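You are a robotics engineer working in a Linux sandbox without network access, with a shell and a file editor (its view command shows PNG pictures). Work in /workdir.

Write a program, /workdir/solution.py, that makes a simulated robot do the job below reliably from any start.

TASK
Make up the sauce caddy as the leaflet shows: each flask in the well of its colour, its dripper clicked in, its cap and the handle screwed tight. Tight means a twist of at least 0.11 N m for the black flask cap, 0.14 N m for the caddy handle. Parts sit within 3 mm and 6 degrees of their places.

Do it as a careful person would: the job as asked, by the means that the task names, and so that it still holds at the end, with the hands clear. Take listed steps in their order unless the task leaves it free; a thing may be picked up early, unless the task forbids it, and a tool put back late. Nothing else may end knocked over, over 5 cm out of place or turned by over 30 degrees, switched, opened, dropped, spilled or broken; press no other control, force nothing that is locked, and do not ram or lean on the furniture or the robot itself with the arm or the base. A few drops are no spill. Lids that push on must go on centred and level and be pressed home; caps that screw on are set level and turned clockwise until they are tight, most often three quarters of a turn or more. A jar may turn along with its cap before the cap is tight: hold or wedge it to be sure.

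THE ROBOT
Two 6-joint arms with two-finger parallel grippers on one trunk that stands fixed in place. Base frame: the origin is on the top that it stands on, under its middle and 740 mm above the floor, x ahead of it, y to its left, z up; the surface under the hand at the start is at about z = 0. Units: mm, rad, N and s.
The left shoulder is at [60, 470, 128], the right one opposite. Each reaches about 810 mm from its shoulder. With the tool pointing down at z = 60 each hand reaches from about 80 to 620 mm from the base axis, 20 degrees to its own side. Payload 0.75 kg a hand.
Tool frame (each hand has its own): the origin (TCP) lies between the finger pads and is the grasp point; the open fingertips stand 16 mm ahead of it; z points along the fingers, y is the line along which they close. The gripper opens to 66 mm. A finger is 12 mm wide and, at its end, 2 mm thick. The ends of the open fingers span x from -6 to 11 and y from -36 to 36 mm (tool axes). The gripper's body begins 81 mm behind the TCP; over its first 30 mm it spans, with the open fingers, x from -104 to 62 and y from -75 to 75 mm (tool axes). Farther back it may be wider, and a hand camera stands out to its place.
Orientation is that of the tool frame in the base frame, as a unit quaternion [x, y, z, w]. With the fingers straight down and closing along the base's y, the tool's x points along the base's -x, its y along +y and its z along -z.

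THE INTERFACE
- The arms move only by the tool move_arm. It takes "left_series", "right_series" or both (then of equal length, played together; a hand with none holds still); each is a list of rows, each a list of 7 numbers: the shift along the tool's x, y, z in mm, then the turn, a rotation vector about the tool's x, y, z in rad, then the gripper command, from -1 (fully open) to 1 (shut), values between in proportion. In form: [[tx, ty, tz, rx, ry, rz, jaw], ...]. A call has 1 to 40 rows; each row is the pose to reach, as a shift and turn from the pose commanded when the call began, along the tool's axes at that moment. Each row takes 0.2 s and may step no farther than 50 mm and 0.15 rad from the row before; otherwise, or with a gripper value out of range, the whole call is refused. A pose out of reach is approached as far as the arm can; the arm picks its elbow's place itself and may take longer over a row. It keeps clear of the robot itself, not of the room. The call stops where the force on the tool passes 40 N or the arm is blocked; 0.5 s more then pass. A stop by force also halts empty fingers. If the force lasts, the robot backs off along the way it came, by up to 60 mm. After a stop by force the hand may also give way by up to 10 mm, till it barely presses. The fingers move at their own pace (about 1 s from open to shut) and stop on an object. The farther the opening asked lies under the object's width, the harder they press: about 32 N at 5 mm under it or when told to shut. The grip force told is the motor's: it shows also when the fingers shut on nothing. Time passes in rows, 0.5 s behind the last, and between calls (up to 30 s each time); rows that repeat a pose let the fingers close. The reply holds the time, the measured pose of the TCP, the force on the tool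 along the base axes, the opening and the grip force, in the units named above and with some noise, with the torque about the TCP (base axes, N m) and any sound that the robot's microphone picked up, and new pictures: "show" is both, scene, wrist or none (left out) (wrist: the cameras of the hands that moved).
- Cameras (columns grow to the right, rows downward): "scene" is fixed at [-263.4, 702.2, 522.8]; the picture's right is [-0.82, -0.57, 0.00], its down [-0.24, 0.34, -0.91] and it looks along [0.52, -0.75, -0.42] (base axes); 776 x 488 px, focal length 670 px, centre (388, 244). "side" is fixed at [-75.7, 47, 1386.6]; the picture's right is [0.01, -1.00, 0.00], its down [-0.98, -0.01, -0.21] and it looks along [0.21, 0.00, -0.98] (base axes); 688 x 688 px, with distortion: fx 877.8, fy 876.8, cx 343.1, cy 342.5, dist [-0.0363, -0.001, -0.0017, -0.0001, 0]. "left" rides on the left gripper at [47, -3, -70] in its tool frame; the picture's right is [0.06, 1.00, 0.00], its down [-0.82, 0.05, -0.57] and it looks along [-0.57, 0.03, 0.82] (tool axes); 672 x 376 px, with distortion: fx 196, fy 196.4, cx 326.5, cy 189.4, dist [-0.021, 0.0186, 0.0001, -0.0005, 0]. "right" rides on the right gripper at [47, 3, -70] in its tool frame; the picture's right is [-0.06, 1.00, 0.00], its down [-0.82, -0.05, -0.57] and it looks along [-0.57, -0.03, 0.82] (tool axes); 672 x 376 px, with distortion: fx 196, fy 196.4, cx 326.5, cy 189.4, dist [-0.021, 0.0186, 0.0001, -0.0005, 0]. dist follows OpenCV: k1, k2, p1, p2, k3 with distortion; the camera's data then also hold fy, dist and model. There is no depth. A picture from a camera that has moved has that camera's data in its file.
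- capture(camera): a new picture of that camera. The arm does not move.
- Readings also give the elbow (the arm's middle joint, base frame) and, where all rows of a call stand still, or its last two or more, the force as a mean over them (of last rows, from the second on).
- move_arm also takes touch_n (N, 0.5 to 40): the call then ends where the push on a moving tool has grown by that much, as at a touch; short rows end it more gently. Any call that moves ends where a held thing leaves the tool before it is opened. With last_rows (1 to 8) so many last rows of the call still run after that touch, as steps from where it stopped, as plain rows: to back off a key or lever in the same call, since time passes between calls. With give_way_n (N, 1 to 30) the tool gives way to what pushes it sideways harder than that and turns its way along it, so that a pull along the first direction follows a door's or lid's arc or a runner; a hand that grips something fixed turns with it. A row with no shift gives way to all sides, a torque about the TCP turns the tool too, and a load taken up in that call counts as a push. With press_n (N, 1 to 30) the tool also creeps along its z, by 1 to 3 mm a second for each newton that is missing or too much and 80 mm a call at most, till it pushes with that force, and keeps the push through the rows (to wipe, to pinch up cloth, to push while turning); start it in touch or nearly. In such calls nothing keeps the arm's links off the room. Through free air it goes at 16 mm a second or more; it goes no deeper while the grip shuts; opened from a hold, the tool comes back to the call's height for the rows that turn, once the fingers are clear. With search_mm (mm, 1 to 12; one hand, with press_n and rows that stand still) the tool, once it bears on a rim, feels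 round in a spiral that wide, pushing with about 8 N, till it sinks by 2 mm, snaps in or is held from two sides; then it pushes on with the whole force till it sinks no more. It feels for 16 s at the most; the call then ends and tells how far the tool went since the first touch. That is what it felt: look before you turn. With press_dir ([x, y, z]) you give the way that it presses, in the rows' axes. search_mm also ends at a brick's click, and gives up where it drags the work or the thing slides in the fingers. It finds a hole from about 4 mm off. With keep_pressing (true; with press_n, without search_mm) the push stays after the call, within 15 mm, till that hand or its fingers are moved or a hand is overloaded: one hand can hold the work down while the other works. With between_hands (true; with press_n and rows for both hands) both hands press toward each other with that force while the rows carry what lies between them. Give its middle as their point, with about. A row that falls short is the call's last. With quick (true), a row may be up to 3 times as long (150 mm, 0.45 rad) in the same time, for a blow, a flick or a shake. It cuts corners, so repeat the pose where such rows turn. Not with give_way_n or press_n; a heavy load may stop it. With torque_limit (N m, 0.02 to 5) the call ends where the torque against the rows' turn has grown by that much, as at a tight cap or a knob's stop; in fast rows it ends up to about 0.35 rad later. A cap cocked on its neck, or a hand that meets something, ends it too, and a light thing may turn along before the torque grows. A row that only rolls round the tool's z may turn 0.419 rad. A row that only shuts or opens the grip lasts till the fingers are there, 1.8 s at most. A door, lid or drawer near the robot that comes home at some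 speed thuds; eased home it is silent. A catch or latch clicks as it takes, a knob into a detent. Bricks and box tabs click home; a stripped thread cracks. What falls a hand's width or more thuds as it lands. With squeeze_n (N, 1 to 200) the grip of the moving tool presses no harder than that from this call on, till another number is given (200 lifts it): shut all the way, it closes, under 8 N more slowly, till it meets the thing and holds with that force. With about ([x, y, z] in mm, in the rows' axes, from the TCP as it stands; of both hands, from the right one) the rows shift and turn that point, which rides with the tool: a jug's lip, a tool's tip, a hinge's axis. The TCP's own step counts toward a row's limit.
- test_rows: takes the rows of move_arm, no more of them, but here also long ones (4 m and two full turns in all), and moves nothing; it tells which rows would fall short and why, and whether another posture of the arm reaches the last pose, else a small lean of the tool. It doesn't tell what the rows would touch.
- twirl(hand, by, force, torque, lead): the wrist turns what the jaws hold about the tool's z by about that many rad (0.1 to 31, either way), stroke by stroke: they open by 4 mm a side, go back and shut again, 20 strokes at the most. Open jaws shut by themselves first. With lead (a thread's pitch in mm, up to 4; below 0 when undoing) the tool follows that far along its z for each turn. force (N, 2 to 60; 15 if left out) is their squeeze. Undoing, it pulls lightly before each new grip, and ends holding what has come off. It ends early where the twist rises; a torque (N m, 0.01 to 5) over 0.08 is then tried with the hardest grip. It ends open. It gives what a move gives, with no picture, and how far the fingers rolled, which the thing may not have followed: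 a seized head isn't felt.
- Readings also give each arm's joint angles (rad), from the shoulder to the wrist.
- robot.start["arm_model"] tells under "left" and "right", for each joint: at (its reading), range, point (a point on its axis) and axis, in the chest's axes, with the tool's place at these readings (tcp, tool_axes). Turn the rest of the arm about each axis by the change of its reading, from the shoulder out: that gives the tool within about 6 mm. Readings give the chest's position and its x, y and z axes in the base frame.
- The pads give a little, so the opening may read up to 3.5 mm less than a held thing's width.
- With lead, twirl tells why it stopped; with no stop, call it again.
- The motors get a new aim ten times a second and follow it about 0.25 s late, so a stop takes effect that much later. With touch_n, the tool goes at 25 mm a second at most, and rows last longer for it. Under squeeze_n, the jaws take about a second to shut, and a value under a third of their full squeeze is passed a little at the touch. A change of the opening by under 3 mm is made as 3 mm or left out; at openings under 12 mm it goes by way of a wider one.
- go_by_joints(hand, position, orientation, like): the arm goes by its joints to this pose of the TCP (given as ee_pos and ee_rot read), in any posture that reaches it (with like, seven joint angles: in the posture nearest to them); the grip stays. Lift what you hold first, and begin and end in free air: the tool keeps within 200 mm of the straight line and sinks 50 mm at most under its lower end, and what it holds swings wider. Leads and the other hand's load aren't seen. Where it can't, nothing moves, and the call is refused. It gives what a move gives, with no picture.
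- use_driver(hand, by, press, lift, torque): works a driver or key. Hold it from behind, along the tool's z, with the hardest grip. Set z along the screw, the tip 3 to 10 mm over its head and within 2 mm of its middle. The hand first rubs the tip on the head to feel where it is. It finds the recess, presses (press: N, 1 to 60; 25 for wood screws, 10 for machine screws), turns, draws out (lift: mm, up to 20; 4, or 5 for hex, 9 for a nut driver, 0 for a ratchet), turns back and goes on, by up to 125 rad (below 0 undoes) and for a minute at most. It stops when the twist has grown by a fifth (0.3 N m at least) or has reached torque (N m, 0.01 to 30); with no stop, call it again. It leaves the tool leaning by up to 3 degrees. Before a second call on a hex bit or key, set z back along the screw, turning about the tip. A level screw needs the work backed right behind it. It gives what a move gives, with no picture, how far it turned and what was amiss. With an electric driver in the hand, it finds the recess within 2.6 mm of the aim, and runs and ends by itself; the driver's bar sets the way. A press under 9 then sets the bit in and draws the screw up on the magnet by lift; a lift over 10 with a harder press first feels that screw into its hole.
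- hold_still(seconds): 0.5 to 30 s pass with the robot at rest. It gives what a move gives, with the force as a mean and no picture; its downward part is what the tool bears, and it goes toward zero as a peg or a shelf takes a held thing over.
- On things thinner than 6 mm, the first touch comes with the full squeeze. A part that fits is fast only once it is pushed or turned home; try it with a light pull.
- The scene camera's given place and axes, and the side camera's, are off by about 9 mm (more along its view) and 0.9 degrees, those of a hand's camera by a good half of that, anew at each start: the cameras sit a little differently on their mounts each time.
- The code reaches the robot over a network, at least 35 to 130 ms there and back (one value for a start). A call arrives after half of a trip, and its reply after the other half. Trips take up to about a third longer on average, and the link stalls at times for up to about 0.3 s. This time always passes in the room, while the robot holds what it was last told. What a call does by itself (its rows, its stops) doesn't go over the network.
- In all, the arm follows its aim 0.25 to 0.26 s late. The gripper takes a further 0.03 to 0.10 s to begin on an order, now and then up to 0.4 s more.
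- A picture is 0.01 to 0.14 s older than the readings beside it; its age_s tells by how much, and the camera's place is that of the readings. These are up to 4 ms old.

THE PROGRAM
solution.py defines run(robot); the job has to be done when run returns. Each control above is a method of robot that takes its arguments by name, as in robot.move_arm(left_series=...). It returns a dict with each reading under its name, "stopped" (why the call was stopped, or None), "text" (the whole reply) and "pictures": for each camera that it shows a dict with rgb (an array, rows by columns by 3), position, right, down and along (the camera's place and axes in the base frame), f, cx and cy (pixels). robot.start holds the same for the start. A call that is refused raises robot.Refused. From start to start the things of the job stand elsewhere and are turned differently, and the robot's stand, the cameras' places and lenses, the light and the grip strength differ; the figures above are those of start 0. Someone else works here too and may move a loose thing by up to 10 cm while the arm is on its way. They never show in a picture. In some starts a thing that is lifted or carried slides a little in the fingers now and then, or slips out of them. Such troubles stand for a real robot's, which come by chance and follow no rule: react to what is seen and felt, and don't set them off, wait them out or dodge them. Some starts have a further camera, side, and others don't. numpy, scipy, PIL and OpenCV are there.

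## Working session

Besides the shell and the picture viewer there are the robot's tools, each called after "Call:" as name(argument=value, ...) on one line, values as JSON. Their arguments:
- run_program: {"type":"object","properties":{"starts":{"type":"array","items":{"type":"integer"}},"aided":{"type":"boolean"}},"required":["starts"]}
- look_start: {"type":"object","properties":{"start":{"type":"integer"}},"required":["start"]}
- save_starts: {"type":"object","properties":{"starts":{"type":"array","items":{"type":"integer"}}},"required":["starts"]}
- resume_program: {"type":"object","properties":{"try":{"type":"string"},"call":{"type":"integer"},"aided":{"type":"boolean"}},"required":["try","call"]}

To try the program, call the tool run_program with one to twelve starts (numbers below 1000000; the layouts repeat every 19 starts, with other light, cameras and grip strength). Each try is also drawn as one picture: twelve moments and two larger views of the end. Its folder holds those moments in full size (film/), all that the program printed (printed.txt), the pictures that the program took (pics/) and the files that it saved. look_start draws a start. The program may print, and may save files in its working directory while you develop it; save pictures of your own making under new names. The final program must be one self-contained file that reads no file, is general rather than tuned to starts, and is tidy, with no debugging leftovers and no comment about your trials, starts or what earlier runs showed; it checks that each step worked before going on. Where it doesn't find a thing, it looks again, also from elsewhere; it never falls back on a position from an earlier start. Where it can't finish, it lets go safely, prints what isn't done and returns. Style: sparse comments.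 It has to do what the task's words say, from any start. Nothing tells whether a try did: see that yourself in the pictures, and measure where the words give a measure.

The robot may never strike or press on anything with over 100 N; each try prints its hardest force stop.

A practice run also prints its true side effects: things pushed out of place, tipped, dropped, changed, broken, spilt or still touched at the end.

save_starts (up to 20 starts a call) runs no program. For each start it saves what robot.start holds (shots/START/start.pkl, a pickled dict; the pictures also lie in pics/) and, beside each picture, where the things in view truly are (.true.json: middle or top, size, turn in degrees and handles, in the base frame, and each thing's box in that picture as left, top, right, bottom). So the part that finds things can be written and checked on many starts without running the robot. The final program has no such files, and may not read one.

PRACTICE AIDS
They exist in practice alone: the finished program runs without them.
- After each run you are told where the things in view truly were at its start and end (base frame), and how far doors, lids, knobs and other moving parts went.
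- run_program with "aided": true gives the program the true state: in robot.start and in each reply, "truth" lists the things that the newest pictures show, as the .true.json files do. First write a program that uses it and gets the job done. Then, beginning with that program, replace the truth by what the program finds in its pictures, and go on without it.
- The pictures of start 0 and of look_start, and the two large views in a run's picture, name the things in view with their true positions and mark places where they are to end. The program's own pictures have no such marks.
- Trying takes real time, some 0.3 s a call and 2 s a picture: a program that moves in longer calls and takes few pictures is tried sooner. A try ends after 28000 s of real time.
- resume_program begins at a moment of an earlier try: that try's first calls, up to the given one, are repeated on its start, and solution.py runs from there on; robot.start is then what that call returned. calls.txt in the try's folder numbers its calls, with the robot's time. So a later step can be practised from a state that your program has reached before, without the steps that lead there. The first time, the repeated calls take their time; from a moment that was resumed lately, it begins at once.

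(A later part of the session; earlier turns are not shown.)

```bash
cd /workdir && cat src/p6_hands.py
```

```text
# ---------------------------------------------------------------- handling

def above(T, height):
    return pose(Z * height) @ T


def tip_grip(height, tilt, back=0., beyond=0.):
    """The tool in a standing part's frame, with the fingertips at this height on its axis."""
    return pose((0, 0, height), downward(0, np.radians(tilt))) @ pose((back - 4, 0, beyond - 16))


def rod_grip(along, tilt, turn):
    """The tool across the rod of a handle whose x axis points down."""
    return pose((3.5, 0, along), spin(1, np.radians(tilt) + np.pi / 2) @ spin(2, turn)) @ pose((-4, 0, -16))


class Way:
    """How a kind of part is handled.

    Grips come with their costs; spare ones serve only to lay the part anew, in one of its rests on the table.
    Pairs are for taking and for leaving it; heights are over its seat.
    """

    def __init__(self, grips, spares, rests, count, width, spread, lifts, mouth, foot=0, mass=0.):
        self.grips, self.spares, self.rests = grips, [(grip, 12) for grip in spares], rests
        self.turns, self.width, self.spread, self.lifts = turns(count), width, spread, lifts
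        self.mouth, self.foot, self.mass = mouth, foot * Z, mass


class Thread:
    """How a kind of part is screwed: grips with their costs, its height when tight and the twist it needs."""

    def __init__(self, grips, pitch, seat, twist):
        self.grips, self.pitch, self.seat, self.twist = grips, pitch, seat, twist


TILTS = (0, 10, 20, 30, 40, 50)
WAYS = {
    FLASK: Way([(tip_grip(66, tilt, 2), (tilt - 10) / 4) for tilt in TILTS[1:]],
               [tip_grip(58, tilt, beyond=6) for tilt in (-40, 50, -90, 90)],
               [np.eye(4), *turns(8) @ LYING[FLASK]], 4, 41.5, (66, 53), (72, 50), mouth=32, mass=.15),
    DRIPPER: Way([(tip_grip(5.7 + tilt / 13, tilt), tilt / 3) for tilt in TILTS],
                 [tip_grip(4.5 + abs(tilt) / 15, tilt, beyond=2) for tilt in (-40, -65, 75, -90, 90)],
                 [pose(8 * Z), *turns(8) @ LYING[DRIPPER]], 24, 10.5, (32, 28), (36, 22), mouth=8, foot=-8),
    CAP: Way([(tip_grip(10, tilt, -tilt / 20), tilt / 4) for tilt in TILTS],
             [tip_grip(17, tilt, beyond=5) for tilt in (-40, 50, -90, 90, -130, 140)],
             [np.eye(4), *turns(8) @ LYING[CAP]], 24, 27.5, (56, 44), (45, 35), mouth=8),
    HANDLE: Way([(rod_grip(along, tilt, turn), abs(tilt) / 4 + abs(along - 85) / 20 + 20 * (along + 2 * tilt > 100))
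                 for along in (85, 50, 120) for tilt in (0, -20, 20, -35, 35) for turn in (0, np.pi)],
                [], turns(8) @ LYING[HANDLE], 24, 8.5, (32, 46), (50, 12), mouth=6.5),
}
THREADS = {
    CAP: Thread([(tip_grip(6 + tilt / 12, tilt, 3 - tilt / 7), tilt / 5) for tilt in TILTS[:4]], 3.5, CAP_SEAT, .11),
    HANDLE: Thread([(pose((0, 0, 158.5), downward(0, np.radians(tilt))) @ pose((-1, 0, 0)), tilt / 4)
                    for tilt in TILTS[:4]], 1.25, HANDLE_SEAT, .14),
}
NOTCHES = 48
SUNK = 3.


class Hands(Finder):
    """Takes things up and brings them where they belong."""

    def ends(self, arm, thing, place, grip, end):
        """The best turn, and its cost, for taking (end 0) or leaving (end 1) a thing at a place."""
        way = WAYS[thing.model]
        cost = self.station(arm, place @ way.turns @ grip, way.lifts[end], way.spread[end], [thing])
        return way.turns[cost.argmin()], cost.min()

    def plan(self, thing, start, goal, arms=None):
        """The cheapest (cost, arm, grip) that takes the thing from a place to its goal."""
        best = (np.inf, None, None)
        for grip, cost in WAYS[thing.model].grips:
            for arm in arms or self.arms:
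                if cost < best[0]:
                    turn, taking = self.ends(arm, thing, start, grip, 0)
                    total = cost + taking + (self.ends(arm, thing, goal, grip, 1)[1] if taking < np.inf else 0)
                    if total < best[0]:
                        best = (total, arm, turn @ grip)
        return best

    def need(self, arm, thing, *others):
        """Looks at a thing that must be in its place."""
        if thing in self.look(arm, thing, *others) and self.look(arm, thing):
            self.sought = thing
            raise Trouble('the %s is not where it was' % thing.name)

    def take(self, arm, thing, grip):
        way, planned = WAYS[thing.model], thing.place()
        arm.grip(way.spread[0])
        self.travel(arm, above(planned @ grip, way.lifts[0]))
        thing.root().loosen(level(.5, .005))
        self.need(arm, thing)
        if norm((thing.place() @ grip - planned @ grip)[:3, 3]) > 6:
            raise Trouble('the %s has been moved' % thing.name)
        arm.slide(above(thing.place() @ grip, 12), 18)
        self.look(arm, thing)
        arm.slide(thing.place() @ grip, 6)
        arm.settle(thing.place() @ grip, (4, 0, 16), .8, 1.3)
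        arm.grip(0, squeeze_n=200)
        if abs(arm.opening - way.width) > 4:
            self.sought = thing
            raise Trouble('the fingers did not close on the %s' % thing.name)
        self.attach(arm, thing)
        self.look(arm, thing)
        arm.load = way.mass
        arm.slide(above(arm.place(), way.lifts[0]), 12)
        self.look(arm, thing)

    def attach(self, arm, thing):
        """The closing fingers push the thing about a little and centre it between them."""
        arm.gripped = arm.opening
        thing.root().loosen(level(1.5, .01))
        thing.hand_to(arm)
        thing.loosen([.2, .5, .2, .005, .006, .012])
        origin, axis = thing.local[:3, 3], thing.local[:3, 2]
        gripped = origin - axis * (origin @ axis)
        slope = np.r_[Y, np.cross(gripped, Y)] @ twists(thing.local)
        self.belief.fuse(np.eye(len(self.belief.P))[thing.slot], np.outer(slope, slope) / .09, -slope * gripped[1] / .09)

    def mate(self, arm, thing, base, seat):
        """Brings the held thing over its seat on the base and lowers it until it has gone in."""
        way = WAYS[thing.model]
        turn, cost = self.ends(arm, thing, base.place() @ seat, inv(thing.local), 1)
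        if cost == np.inf:
            raise Trouble('the %s cannot be brought to its place in this grip' % thing.name)

        def goal(height, aside=(0, 0)):
            return pose((*aside, height)) @ base.place() @ seat @ turn @ inv(thing.local)

        def depth():
            return way.mouth - (thing.place() - base.place() @ seat)[2, 3]

        def look():
            base.root().loosen(level(.3, .003))
            base.loosen(level(.3, .003))
            self.need(arm, base, thing)

        self.travel(arm, goal(way.lifts[1]))
        look()
        arm.slide(goal(way.mouth + 11), 10)
        for attempt in range(20):
            look()
            aside = spin(2, 2.4 * attempt)[:2, 0] * .6 * max(0, attempt - 2) ** .5
            foot = apply(thing.local, way.foot)
            arm.slide(goal(way.mouth + 4, aside), 4)
            arm.settle(goal(way.mouth + 4, aside), foot, .7, 2.5)
            before = (thing.place() - base.place() @ seat)[:3, 3]
            for push in (5.5, 9):
                arm.slide(goal(way.mouth - push, aside), 4, touching=True)
                self.say('mate', thing.name, attempt, before - way.mouth * Z, apply(arm.place(), foot) - apply(goal(way.mouth), foot), arm.force())
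                if depth() > SUNK or arm.force()[2] > 5.5 or thing is self.handle:
                    break
            # A thing that slides in the fingers feels like one that sinks, so only a look can tell.
            if depth() > SUNK:
                thing.loosen(SLID / 3)
                self.look(arm, base, thing)
                self.say('sunk', depth())
                if depth() > SUNK - 1:
                    return goal
            arm.slide(above(arm.place(), 11 + depth()), 6, touching=True)
        raise Trouble('the %s does not go into its place' % thing.name)

    def release(self, arm, thing, base, seat):
        way = WAYS[thing.model]
        local = inv(base.place() @ seat) @ thing.place()
        arm.grip(way.spread[1])
        thing.put(seat @ pose(R=spin(2, heading(local))), level(.5, .02, .002, .5), base)
        arm.rise(way.lifts[0])

    def press(self, arm, tip, forces):
        """Pushes straight down with growing force until something snaps; whether it did."""
        q, start, side = arm.q, apply(arm.place(), tip), np.zeros(3)
        for force in forces:
            stopped = arm.push(q, tip, side - force * Z)
            gone, snapped = apply(arm.place(), tip) - start, 'snap' in arm.reply['text']
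            side -= .3 * gone * (1, 1, 0)
            if snapped or stopped or gone[2] < -8:
                break
        self.say('press', force, gone, arm.force(), snapped, stopped)
        arm.push(q, tip, np.zeros(3))
        return snapped

    def free_places(self, thing, count):
        """For each of a thing's rests, so many places on the table with room all round."""
        grid = np.array([(x, y, 0) for x in range(140, 441, 50) for y in range(-350, 351, 50)], float)
        found = []
        for rest in WAYS[thing.model].rests:
            places = pose(grid) @ rest
            gap = self.clearance(apply(places, skin(thing.model)[::5, :3]), thing).min(1)
            cost = norm(grid - (270, thing.place()[1, 3] / 4, 0), axis=1) - 2 * np.minimum(gap, 80)
            found += [places[k] for k in np.argsort(cost) if gap[k] > 32][:count * (1 if lean(rest) else 3)]
        return found

    def set_down(self, arm, thing, places, costs=0):
        """Leaves the held thing at the cheapest of the places."""
        way = WAYS[thing.model]
        slant = tipped(-15 * (thing is self.handle and self.held_by_knob()))
        options = [self.ends(arm, thing, place @ slant, inv(thing.local), 0) for place in places]
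        costs = costs + np.array([cost for _, cost in options])
        if costs.min(initial=np.inf) == np.inf:
            raise Trouble('there is no place to put the %s down' % thing.name)
        place, (turn, _) = places[costs.argmin()], options[costs.argmin()]
        self.travel(arm, above(place @ slant @ turn @ inv(thing.local), 25))
        self.look(arm, thing)
        goal = place @ slant @ turn @ inv(thing.local)
        arm.slide(above(goal, 7), 8)
        arm.slide(above(goal, -2.5), 4, touching=True)
        arm.grip(way.spread[0])
        thing.put(place @ turn, level(2.5, .08))
        arm.rise(way.lifts[0])
        self.need(arm, thing)

    def relay(self, thing, goal, arms=None):
        """Lays a thing anew on the table, as the first hop of its cheapest way to a goal that one of the arms is to reach."""
        way, places = WAYS[thing.model], [thing.place(), *self.free_places(thing, 5)]
        holds = [(arm, grip, cost) for arm in self.arms for grip, cost in way.grips + way.spares]
        ends = np.array([[self.ends(arm, thing, place, grip, 0)[1] + cost / 2 for arm, grip, cost in holds] for place in places])
        hops = 15 + (ends[:, None] + ends).min(-1)
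        onward = np.array([np.inf] + [2 * self.plan(thing, place, goal, arms)[0] for place in places[1:]])
        for _ in range(2):
            onward[1:] = np.minimum(onward, (hops + onward).min(1))[1:]
        best = (hops[0] + onward).argmin()
        if best == 0:
            raise Trouble('the %s is out of reach' % thing.name)
        arm, grip, _ = holds[(ends[0] + ends[best]).argmin()]
        self.say('relay', thing.name, np.degrees(lean(places[0])), arm.name, 180 - np.degrees(lean(grip)), places[best][:3, 2:].T.ravel(), hops[0, best], onward[best])
        self.take(arm, thing, self.ends(arm, thing, places[0], grip, 0)[0] @ grip)
        self.set_down(arm, thing, places, onward)

    def held_by_knob(self):
        return self.handle.held() and inv(self.handle.local)[2, 3] > 145

    def pass_handle(self, giver, meeting, grip):
        """The giver holds the handle out by its rod and the other hand takes it by the knob."""
        handle, taker, way = self.handle, self.other(giver), WAYS[HANDLE]
        turn, cost = self.ends(giver, handle, meeting, inv(handle.local), 1)
        if cost == np.inf:
            raise Trouble('the handle cannot be held out in this grip')
        self.travel(giver, meeting @ turn @ inv(handle.local))
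        self.look(giver, handle)
        cost = self.station(taker, handle.place() @ way.turns @ grip, 1, 56, [handle], alone=False)
        if cost.min() == np.inf:
            raise Trouble('the knob cannot be reached')
        grip = way.turns[cost.argmin()] @ grip
        taker.grip(56)
        self.travel(taker, handle.place() @ above(grip, 55), alone=False)
        for height in (20, 0):
            self.look(taker, handle)
            taker.slide(handle.place() @ above(grip, height), 12)
        self.look(taker, handle)
        taker.settle(handle.place() @ grip)
        taker.grip(0, squeeze_n=200)
        if abs(taker.opening - 28) > 4:
            taker.grip(56)
            taker.slide(handle.place() @ above(grip, 55))
            raise Trouble('the fingers did not close on the knob')
        giver.grip(36)
        self.attach(taker, handle)
        handle.loosen([.7, .3, .7, .01, .02, .001])
        giver.slide(giver.place() @ pose((0, 0, -60)))
        self.look(giver, handle)
        self.look(taker, handle)
        self.park(giver)

    def strokes(self, thing, origin):
        """The best arm, grip and clockwise run of turns for screwing a thing that stands at the origin."""
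        best, circle = (np.inf, None, None, None), turns(NOTCHES)[::-1]
        for arm in self.arms:
            for grip, cost in THREADS[thing.model].grips:
                tools = pose(origin) @ circle @ grip
                costs = self.station(arm, tools, 25, 44, [thing])
                costs[abs(arm.solve(tools)[:, 5]) > 2.6] = np.inf
                for count in (4, 8, 12, 16, 24, 32):
                    runs = (np.arange(NOTCHES)[:, None] + np.arange(count + 2)) % NOTCHES
                    totals = cost + costs[runs].max(1) + 80 / count
                    if totals.min() < best[0]:
                        best = (totals.min(), arm, grip, circle[runs[totals.argmin()]])
        if best[1] is None:
            raise Trouble('neither hand has room to screw the %s' % thing.name)
        return best[1:]

    def screw(self, thing):
        """Turns a thing clockwise, stroke by stroke, until the twist is enough; the grip slips before a thread strips."""
        thread = THREADS[thing.model]
        arm, grip, run = self.strokes(thing, thing.place()[:3, 3])
        self.say('strokes', thing.name, arm.name, 180 - np.degrees(lean(grip)), len(run))
        head = grip[2, 3] * Z

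        def tools(notches):
            return pose(apply(thing.place(), head) - head) @ run[notches] @ grip

        at, turned, idle, peaks, twist = len(run) // 2, 0, [], [], 0.
        arm.grip(44)
        self.travel(arm, above(tools(at), 25))
        self.need(arm, thing)
        arm.slide(tools(at), 10)
        while turned < 6 * NOTCHES and twist < thread.twist + .05:
            arm.follow(arm.pace(np.vstack([arm.q, arm.solve(tools(np.arange(at, -1, -1)))]), 25, .14))
            self.look(arm, thing)
            arm.slide(tools(1))
            idle.append(arm.twist())
            arm.settle(tools(1), tolerance=.8)
            arm.grip(0, squeeze_n=19 + 2 * len(peaks))
            if abs(arm.opening - 27.5) > 4:
                break
            at, axis, start, high = 1, pose(apply(thing.place(), head)), arm.place(), []
            while at < len(run) - 1 and len(high) < 3:
                notches = np.arange(at + 1, min(at + (2 if high else 9), len(run)))
                gone = (notches - 1) / NOTCHES
                path = axis @ pose(-gone[:, None] * thread.pitch * Z, spin(2, -2 * np.pi * gone)) @ inv(axis) @ start
                limit = {} if high else {'torque_limit': .07}
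                stopped = arm.follow(arm.solve(path), touching=True, onset=.008, **limit)
                reached = notches[norm((path - arm.place())[:, :3, :3], axis=(1, 2)).argmin()]
                at, turned = reached, turned + reached - at
                self.say('   turn', at, turned, arm.twist(), arm.opening, arm.force(), (arm.place() - path[reached - notches[0]])[:3, 3], stopped)
                if arm.opening < 23:
                    break
                if stopped or high or arm.twist() > np.median(idle) + .11:
                    high.append(arm.twist())
                else:
                    idle.append(arm.twist())
            peaks = peaks + [peak - np.median(idle) for peak in high] if high else []
            twist = sorted(peaks + [0, 0])[-2]
            arm.grip(44)
            thing.local = above(thing.local, -(at - 1) * thread.pitch / NOTCHES)
            thing.local[2, 3] = max(thing.local[2, 3], thread.seat)
            thing.root().loosen(level(.5, .005))
            thing.parent.loosen(level(.4, .01))
            thing.loosen(level(.2, 0, .005, .8))
            self.say(' stroke', turned, twist, np.median(idle), thing.local[:3, 3])
        arm.rise(25)
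        self.need(arm, thing)
        self.say('screwed', thing.local[:3, 3], np.degrees(lean(thing.local)))
        if twist < thread.twist + .05 or thing.local[2, 3] > thread.seat + 3.5:
            raise Trouble('the %s is not screwed tight' % thing.name)
```

```bash
cd /workdir && cat src/p3_arm.py src/p4_cell.py
```

```text
# ---------------------------------------------------------------- the arms

OFFSET, DRIFT, SAG, STAND, STRETCH, MOUNT = (slice(*s) for s in ((0, 6), (6, 12), (12, 18), (18, 24), (24, 26), (26, 32)))
DRIFT_SIGMA = np.array([.001, .001, .001, .002, .002, .002])
ARM_SIGMA = np.r_[.012, .012, .012, .04, .015, .04, DRIFT_SIGMA, 0, .0012, .0012, .003, .003, 0,
                  [1.5] * 3, [.006] * 3, 1.5, 1.5, [5.5] * 3, [.007] * 3]
DROOP = 0.0027
FRICTION = np.array([.0045, .010, .007, .002, .003, .005])
GIVE = np.array([.0037, .0037, .0037, .018, .018, .018])
OPEN = 66.


class Arm:
    """Joint values are always as the robot reads them; poses are true ones."""

    def __init__(self, robot, belief, name):
        self.robot, self.belief, self.name = robot, belief, name
        self.side = 1 if name == 'left' else -1
        self.stand = pose((60, 470 * self.side, 128))
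        self.error = np.zeros(len(ARM_SIGMA))
        belief.enrol(self, ARM_SIGMA)
        self.mount = inv(self.read_pose(robot.start)) @ camera_pose(robot.start['pictures'][name])
        self.table_colour = np.array([150., 140., 110.])
        self.jaw, self.load, self.gripped, self.slack, self.doubt = -1., 0., 0., np.zeros(6), 100.
        self.parked = False
        self.read(robot.start)
        self.aimed = self.q_seen = self.q

    def read_pose(self, reply):
        return pose(reply[self.name + '_ee_pos'], Rotation.from_quat(reply[self.name + '_ee_rot']).as_matrix())

    def read(self, reply):
        self.reply, self.opening = reply, reply[self.name + '_width']
        self.q = inverse(inv(self.stand) @ self.read_pose(reply))
        return reply

    def force(self):
        return np.array(self.reply[self.name + '_force'])

    def twist(self):
        return self.reply[self.name + '_torque'][2]

    def slipped(self):
        return self.gripped and (abs(self.opening - self.gripped) > 3 or 'left the tool' in self.reply['text'])

    def correct(self, change):
        self.error = self.error + change

    def bend(self, q):
        return self.error[OFFSET] + self.error[DRIFT] + self.error[SAG] * gravity(q, self.load)

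    def base(self):
        return self.stand @ nudge(self.error[STAND])

    def place(self, q=None):
        q = self.q if q is None else q
        return self.base() @ forward(q + self.bend(q), self.error[STRETCH])[0]

    def solve(self, T):
        q = inverse(inv(self.base()) @ T, self.error[STRETCH], LEAST_FOLD)
        return q - self.bend(q)

    def reaches(self, T):
        q = self.solve(T)
        near = norm((self.place(q) - T)[..., :3, 3], axis=-1) < 1
        return near & (q > LOW).all(-1) & (q < HIGH).all(-1)

    def eye(self):
        return self.mount @ nudge(self.error[MOUNT])

    def jacobian(self, camera=False):
        base = self.base()
        T, axes, points = forward(self.q + self.bend(self.q), self.error[STRETCH])
        axes, points = axes @ base[:3, :3].T, apply(base, points)
        joints = np.vstack([np.cross(points, axes).T, axes.T])
        links = np.vstack([unit(points[2:4] - points[1:3]).T, np.zeros((3, 2))])
        J = np.zeros((6, len(self.belief.P)))
        J[:, self.slot] = np.hstack([joints, joints, joints * gravity(self.q, self.load), twists(base), links,
                                     twists(base @ T @ self.eye()) * camera])
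        return J

    def stand_as_in(self, shot):
        """The part of the arm's error that changes with posture fades with the way gone."""
        keep = np.exp(-norm(shot.q - self.q_seen) / 0.6)
        self.q = self.q_seen = shot.q
        self.error[DRIFT] *= keep
        slot = slice(self.slot.start + DRIFT.start, self.slot.start + DRIFT.stop)
        self.belief.fade(slot, keep, (1 - keep ** 2) * np.diag(DRIFT_SIGMA) ** 2)

    def shoot(self):
        return Shot(self, self.robot.capture(camera=self.name)['pictures'][self.name])

    def aim(self, q, slack):
        """The pose to command so that the soft joints come to rest at q."""
        q = q - DROOP * gravity(q, self.load) + FRICTION * slack
        q[..., 2] = np.maximum(q[..., 2], BEND + .03)
        return forward(q)[0]

    def send(self, steps, **options):
        rows = [[*map(float, T[:3, 3]), *map(float, rotvec(T[:3, :3])), float(self.jaw)] for T in steps]
        return self.read(self.robot.move_arm(**{self.name + '_series': rows}, **options))

    def follow(self, path, touching=False, onset=.001, **options):
        """Runs through joint values, one row each; only a move in touch may stop early, and returns why.

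        A joint's aim leads by its friction once it has gone by the onset. Each move comes to rest
        with some scatter, so where the aim puts the arm is averaged over the last moves in free air.
        """
        path, start = list(path), self.aimed
        while path:
            aims = [self.aim(self.aimed, self.slack)]
            while path and len(aims) <= 40:
                slack = np.clip(self.slack + (path[0] - self.aimed) / onset, -1, 1)
                aim = self.aim(path[0], slack)
                step = inv(aims[-1]) @ aim
                size = max(norm(step[:3, 3]) / 48, norm(rotvec(step[:3, :3])) / .145)
                if size > 1:
                    path.insert(0, self.aimed + (path[0] - self.aimed) / np.ceil(size))
                else:
                    self.aimed, self.slack = path.pop(0), slack
                    aims.append(aim)
            stopped = self.send(inv(aims[0]) @ aims[1:], **options)['stopped']
            if stopped:
                self.aimed, self.doubt = self.q, 100.
            if self.slipped():
                raise Trouble('something has slipped out of the %s hand' % self.name)
            if stopped and not touching:
                raise Trouble('the %s arm was %s' % (self.name, stopped))
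            if stopped:
                return stopped
        self.doubt += .1 + (norm(self.aimed - start) / .12) ** 2
        if not touching:
            self.doubt /= 1 + self.doubt
            self.aimed = self.aimed + self.doubt * (self.q - self.aimed)

    def pace(self, stations, speed, turning=.1):
        """Cuts a dense joint path into rows of at most speed mm, easing in and out, and coming to rest."""
        T = forward(stations)[0]
        turn = rotvec(T[:-1, :3, :3].swapaxes(1, 2) @ T[1:, :3, :3])
        cost = np.max([norm(np.diff(T[:, :3, 3], axis=0), axis=1) / speed, norm(turn, axis=1) / turning,
                       abs(np.diff(stations, axis=0)).max(1) / 0.14], 0)
        gone = np.r_[0, np.cumsum(cost + 1e-9)]
        ramp = np.ones(int(np.ceil(gone[-1])))
        ramp = np.r_[.35, ramp, .35, .12, 0] if gone[-1] > 1 else np.r_[ramp, 0, 0]
        marks = np.cumsum(ramp) / ramp.sum() * gone[-1]
        return np.stack([np.interp(marks, gone, stations[:, j]) for j in range(6)], 1)

    def joint_line(self, *ends):
        return np.vstack([np.linspace(a, b, 2 + int(abs(b - a).max() / .03)) for a, b in zip(ends, ends[1:])])

    def tool_line(self, start, goal):
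        share = np.linspace(0, 1, 3 + int(norm(goal[:3, 3] - start[:3, 3]) / 6))[:, None]
        turn = rotvec(start[:3, :3].T @ goal[:3, :3])
        return self.solve(pose(start[:3, 3] + share * (goal[:3, 3] - start[:3, 3]), start[:3, :3] @ rot(share * turn)))

    def upward(self, start, tip, height):
        """Joint values that lift a point of the tool straight up, leaning the tool where the arm is too short."""
        foot, shoulder = apply(start, tip), self.base()[:3, 3]
        tilts = rot(np.linspace(0, .8, 161)[:, None] * unit(np.cross(foot - shoulder, Z)))
        lifted = pose(foot + np.linspace(0, height, 3 + int(height / 6))[:, None, None] * Z, tilts) @ pose(-foot) @ start
        span = norm(apply(lifted, (0, 0, -HAND)) - shoulder, axis=-1)
        longest = max(span[0, 0], (UPPER + FORE + self.error[STRETCH].sum()) * np.cos(LEAST_FOLD / 2))
        return self.solve(lifted[np.arange(len(span)), np.maximum(span, longest).argmin(1)])

    def slide(self, goal, speed=25, **options):
        return self.follow(self.pace(self.tool_line(self.place(), goal), speed), **options)

    def rise(self, height):
        self.follow(self.pace(self.upward(self.place(), 16 * Z, height), 18))

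    def log(self, *words):
        pass

    def settle(self, goal, tip=(0, 0, 0), tolerance=1., upright=2.):
        """Comes down to the goal anew until a point of the tool is within tolerance sideways and upright in height."""
        for _ in range(6):
            miss = apply(goal, tip) - apply(self.place(), tip)
            self.log('miss', self.name, miss, self.doubt)
            if norm(miss[:2]) < tolerance and abs(miss[2]) < upright:
                return
            top = pose(7 * Z) @ goal
            self.follow([*self.pace(self.tool_line(self.place(), top), 10), *self.pace(self.tool_line(top, goal), 4)])

    def push(self, q, tip, force):
        """Aims beyond q so that the springy joints push with this force at a point of the tool."""
        T, axes, points = forward(q)
        beyond = q + GIVE * (np.cross(axes, apply(T, tip) - points) @ force) / 1000
        return self.follow(self.pace(self.joint_line(self.aimed, beyond), 5), touching=True)

    def grip(self, opening, **options):
        self.jaw, self.gripped, self.load = float(np.clip(1 - 2 * opening / OPEN, -1, 1)), 0., 0.
        self.send([np.eye(4)], **options)


# ---------------------------------------------------------------- the work place

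def hand_points(opening):
    """Points on the fingers and the gripper's body, each with the gap it should keep."""
    rows = []
    for d in (0, 5, 11, 18, 26, 35, 46, 58, 72, 86):
        for x in np.linspace(-0.6 - .32 * d, 9.4 + .21 * d, 2 + (d > 15)):
            for y in (opening / 2 + .08 * d, opening / 2 + 1.4 + min(.4 * d, 8 + .3 * d)):
                rows += [(x, side * y, 16 - d, 1.5 + d / 25) for side in (-1, 1)]
    for x in np.linspace(-104, 62, 9):
        for y in np.linspace(-75, 75, 8):
            rows += [(x, y, z, 5) for z in (-81, -110, -150) if z == -81 or x in (-104, 62) or abs(y) == 75]
    return np.array(rows + [(47, y, -70, 14) for y in (-12, 12)])


def skin(model):
    rows = [np.c_[perimeter(*size)[0][::14, :2] + (x, y)] for x, y, _, _, *size in model.solids]
    return np.array([(*p, z, 3) for ring, solid in zip(rows, model.solids) for p in ring
                     for z in np.linspace(solid[2], solid[3], 2 + int((solid[3] - solid[2]) / 20))])


FIXTURES = Model([(0, 0, 0, 110, 54, 54, 54), (-12, 0, 0, 900, 42, 36, 36),
                  (40, 470, 0, 60, 125, 105, 90), (40, -470, 0, 60, 125, 105, 90),
                  (60, 470, 0, 200, 70, 70, 70), (60, -470, 0, 200, 70, 70, 70)])
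SURVEYS = [[(230, 40, -80, 0), (260, 170, -90, 0), (350, 200, 0, 0), (400, 330, -20, 15), (260, 340, -90, 0),
            (220, 200, 0, 0), (60, 230, 0, 0)],
           [(330, 420, -45, 0), (400, 260, -45, 10), (300, 110, -45, 5), (170, 110, -45, 0), (130, 250, -100, 0)]]
SURVEY_HEIGHT = 290
SEEN = 0.5
LOOSE = [level(1.5, .03), level(6, .12)]
SLID = np.array([1.5, .3, 2, .01, .05, .02])
IN_HAND = {DRIPPER: [SLID / 2], CAP: [SLID], FLASK: [SLID, 4 * SLID], HANDLE: [SLID, 4 * SLID]}


class Cell:
    """Knows where things are, looks at them, and moves the arms clear of them."""

    def __init__(self, robot):
        self.robot, self.belief = robot, Belief()
        self.arms = [Arm(robot, self.belief, name) for name in ('left', 'right')]
        self.things, self.sought = [], None
        self.leaflet = self.thing('leaflet', LEAFLET)
        self.caddy, self.holder = self.thing('caddy', CADDY), self.thing('holder', HOLDER)
        self.flasks = {colour: self.thing(colour + ' flask', FLASK) for colour in WELLS}
        self.drippers = [self.thing('dripper', DRIPPER) for _ in WELLS]
        self.caps = [self.thing('cap', CAP) for _ in WELLS]
        self.handle = self.thing('handle', HANDLE)

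    def thing(self, name, model):
        self.things.append(Thing(self.belief, name, model))
        return self.things[-1]

    def known(self, *but):
        return [thing for thing in self.things if thing.root().local is not None and thing not in but]

    def clearance(self, points, thing):
        """The distance from each point to all that does not ride on the thing."""
        return np.min([distance(other.model.solids, apply(inv(other.place()), points)) for other in self.known()
                       if not other.rides_on(thing)] + [distance(FIXTURES.solids, points)], 0)

    def other(self, arm):
        return self.arms[arm is self.arms[0]]

    def load_of(self, arm):
        return next((thing for thing in self.known() if thing.parent is arm), None)

    def free_arms(self):
        return [arm for arm in self.arms if not self.load_of(arm)]

    def match(self, shot, thing):
        arm = shot.arm
        arm.stand_as_in(shot)
        view, place = inv(arm.place() @ arm.eye()), thing.place()
        H = inv(twists(place)) @ (thing.jacobian() - arm.jacobian(camera=True))
        blockers = [(view @ other.place(), other.model) for other in self.known(thing)]
        model = LOOSE_DRIPPER if thing.model is DRIPPER and not thing.parent else thing.model
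        return Match(shot, model, view @ place, H @ self.belief.P @ H.T, blockers), H

    def measure(self, shot, things):
        """Updates things from a shot; returns the share of their edges that it shows in place."""
        found = expected = 0
        for thing in things:
            match, H = self.match(shot, thing)
            thing.share = match.share * (match.surprise < 24)
            thing.match = match
            if thing.share >= SEEN:
                self.belief.fuse(H, match.information, match.pull)
            found, expected = found + thing.share * match.count, expected + match.count
        return found / max(expected, 1)

    def track(self, shot, thing, slacks=()):
        """Measures a thing with all that it is part of; a move by a slack is believed if that fits clearly better."""
        root = thing.root()
        group = sorted((other for other in self.known() if other.rides_on(root)),
                       key=lambda other: (other is not root, other.rides_on(thing)))
        shot.arm.stand_as_in(shot)
        before = self.belief.save()
        best, after = self.measure(shot, group), self.belief.save()
        allowed = None
        for slack in slacks:
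            if best < 0.7:
                self.belief.load(before)
                root.loosen(slack)
                share = self.measure(shot, group)
                if share > max(best + 0.13, SEEN):
                    best, after = share, self.belief.save()
                    allowed = slack
        self.belief.load(after)
        self.note(group, best, allowed)
        return best

    def note(self, thing, best, allowed):
        pass

    def say(self, *words):
        pass

    def look(self, arm, *things):
        """Takes a picture and measures the things in it; returns those that it does not show."""
        shot = arm.shoot()
        if not any(thing.rides_on(self.caddy) for thing in things):
            self.track(shot, self.caddy)
        return [thing for thing in things
                if self.track(shot, thing, IN_HAND[thing.model] if thing.held() else LOOSE) < SEEN or thing.share < .8 * SEEN]

    def fit_fingers(self, arm, shots):
        """Finds the camera's place on the hand from the fingers in the mean of the shots."""
        fingers = Thing(self.belief, 'fingers', finger_model(shots[0].opening))
        fingers.put(np.eye(4), np.zeros(6), arm)
        mean = copy.copy(shots[-1])
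        mean.rgb, mean.blurs = np.mean([shot.rgb for shot in shots], 0), {}
        match, H = self.match(mean, fingers)
        if match.share < 0.5:
            raise Trouble('the fingers of the %s hand are not where they should be' % arm.name)
        self.belief.fuse(H, match.information, match.pull)
        for shot in shots:
            shot.cover()

    def room(self, arm, q, opening, ignore=(), carried=None, alone=False):
        """The least gap, beyond the gaps to be kept, of the hand, the forearm and what is carried."""
        marks = hand_points(opening)
        if carried is not None:
            model, hold = carried
            marks = np.vstack([marks, np.c_[apply(hold, skin(model)[:, :3]), skin(model)[:, 3]]])
        T, _, joints = forward(q + arm.bend(q), arm.error[STRETCH])
        share = np.linspace(0, 1, 8)[:, None]
        forearm = joints[:, 2:3] * (1 - share) + joints[:, 3:4] * share
        points = apply(arm.base(), np.concatenate([apply(T, marks[:, :3]), forearm], 1))
        keep = np.r_[marks[:, 3], [45] * 8]
        gap = np.minimum(points[..., 2] + 1, 200) - keep
        obstacles = [(thing.place(), thing.model) for thing in self.known(*ignore) if not thing.rides_on(arm)]
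        if not alone:
            obstacles.append((self.other(arm).place(), OTHER_HAND))
        for place, model in obstacles + [(np.eye(4), FIXTURES)]:
            near = norm(points - apply(place, model.middle), axis=-1) < model.size + 60
            if near.any():
                apart = distance(model.solids, apply(inv(place), points[near])) - np.broadcast_to(keep, near.shape)[near]
                gap[near] = np.minimum(gap[near], apart)
        return gap.min(1)

    def station(self, arm, tools, lift, opening, ignore, alone=True):
        """The cost of working at each of these tool poses, infinite where the arm cannot."""
        cost = np.full(len(tools), np.inf)
        able = arm.reaches(above(tools, -4)) & arm.reaches(above(tools, lift))
        if able.any():
            q = arm.solve(np.concatenate([above(tools[able], height) for height in (0, lift / 2, lift)]))
            room = self.room(arm, q, opening, ignore, alone=alone).reshape(3, -1).min(0)
            q = q[able.sum():-able.sum()]
            posture = .4 * abs(q[:, 5]) + abs(q[:, 3]) + 60 * np.maximum(0, 1 - q[:, 2]) ** 2 + 8 * np.maximum(0, .6 - q[:, 4])
            cost[able] = np.where(room > 0, posture + .5 * np.maximum(0, 10 - room), np.inf)
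        return cost

    def route(self, arm, goal):
        """A dense joint path to the joint values of the goal: up, if need be toward open ground, across and down."""
        held = self.load_of(arm)
        carried = held and (held.model, held.local)
        tip = held.local[:3, 3] if held else 16 * Z
        ends = np.array([arm.q, goal])
        room = self.room(arm, ends, arm.opening, carried=carried)
        upright = held and held.model is FLASK and lean(arm.place(ends) @ held.local).max() < .5
        best = (-np.inf, None)
        for inward in (0, 80, 160, 240):
            for height in (0, 70, 120, 170, 200, 240, 290):
                legs = []
                for T in arm.place(ends):
                    leg = arm.upward(T, tip, max(0, height - apply(T, tip)[2]))
                    top, home = arm.place(leg[-1]), (np.array([300, 260 * arm.side, 0]) - T[:3, 3]) * (1, 1, 0)
                    legs.append(np.vstack([leg, arm.tool_line(top, pose(unit(home) * min(norm(home), inward)) @ top)]))
                path = np.vstack([legs[0], arm.joint_line(legs[0][-1], legs[1][-1]), legs[1][::-1]])
                tool = arm.place(path)
                if upright:
                    axis = (tool @ held.local)[:, :3, 2]
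                    back = unit(np.cross(axis, Z)) * np.maximum(lean(tool @ held.local) - .2, 0)[:, None]
                    path = arm.solve(pose(tool[:, :3, 3], rot(back) @ tool[:, :3, :3]))
                path = np.clip(path, np.minimum(LOW - .08, ends.min(0)), np.maximum(HIGH + .03, ends.max(0)))
                tool = arm.place(path)
                if abs(np.diff(path, axis=0)).max() > .3 or upright and lean(tool @ held.local).max() > .55:
                    continue
                away = norm(tool[:, None, :3, 3] - tool[[0, -1], :3, 3], axis=-1)
                wanted = np.minimum(np.minimum(room - 1.5, 2) + .25 * np.maximum(away - 10, 0), 18).min(1)
                gaps = self.room(arm, path, arm.opening, carried=carried)
                if (gaps >= wanted).all():
                    return path
                if (gaps > np.minimum(wanted, -1)).all():
                    best = max(best, ((gaps - wanted).min(), path), key=lambda option: option[0])
        if best[1] is None:
            raise Trouble('no free way for the %s arm' % arm.name)
        return best[1]

    def travel(self, arm, goal, speed=36, alone=True):
        if alone:
            self.park(self.other(arm))
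        arm.parked = False
        arm.follow(arm.pace(self.route(arm, arm.solve(goal)), speed))

    def park(self, arm):
        if not arm.parked:
            held = self.load_of(arm)
            tilt = np.pi - lean(held.local) if held and held.model is FLASK else 0
            self.travel(arm, pose((270 + 200 * np.sin(tilt), 440 * arm.side, 310), downward(0, tilt)), 42, alone=False)
            arm.parked = True

    def sweep(self, arm, views):
        shots = []
        for x, y, yaw, tilt in views:
            self.travel(arm, pose((x, y * arm.side, SURVEY_HEIGHT), downward(*np.radians([yaw * arm.side, tilt]))), 42)
            shots.append(arm.shoot())
        return shots
```

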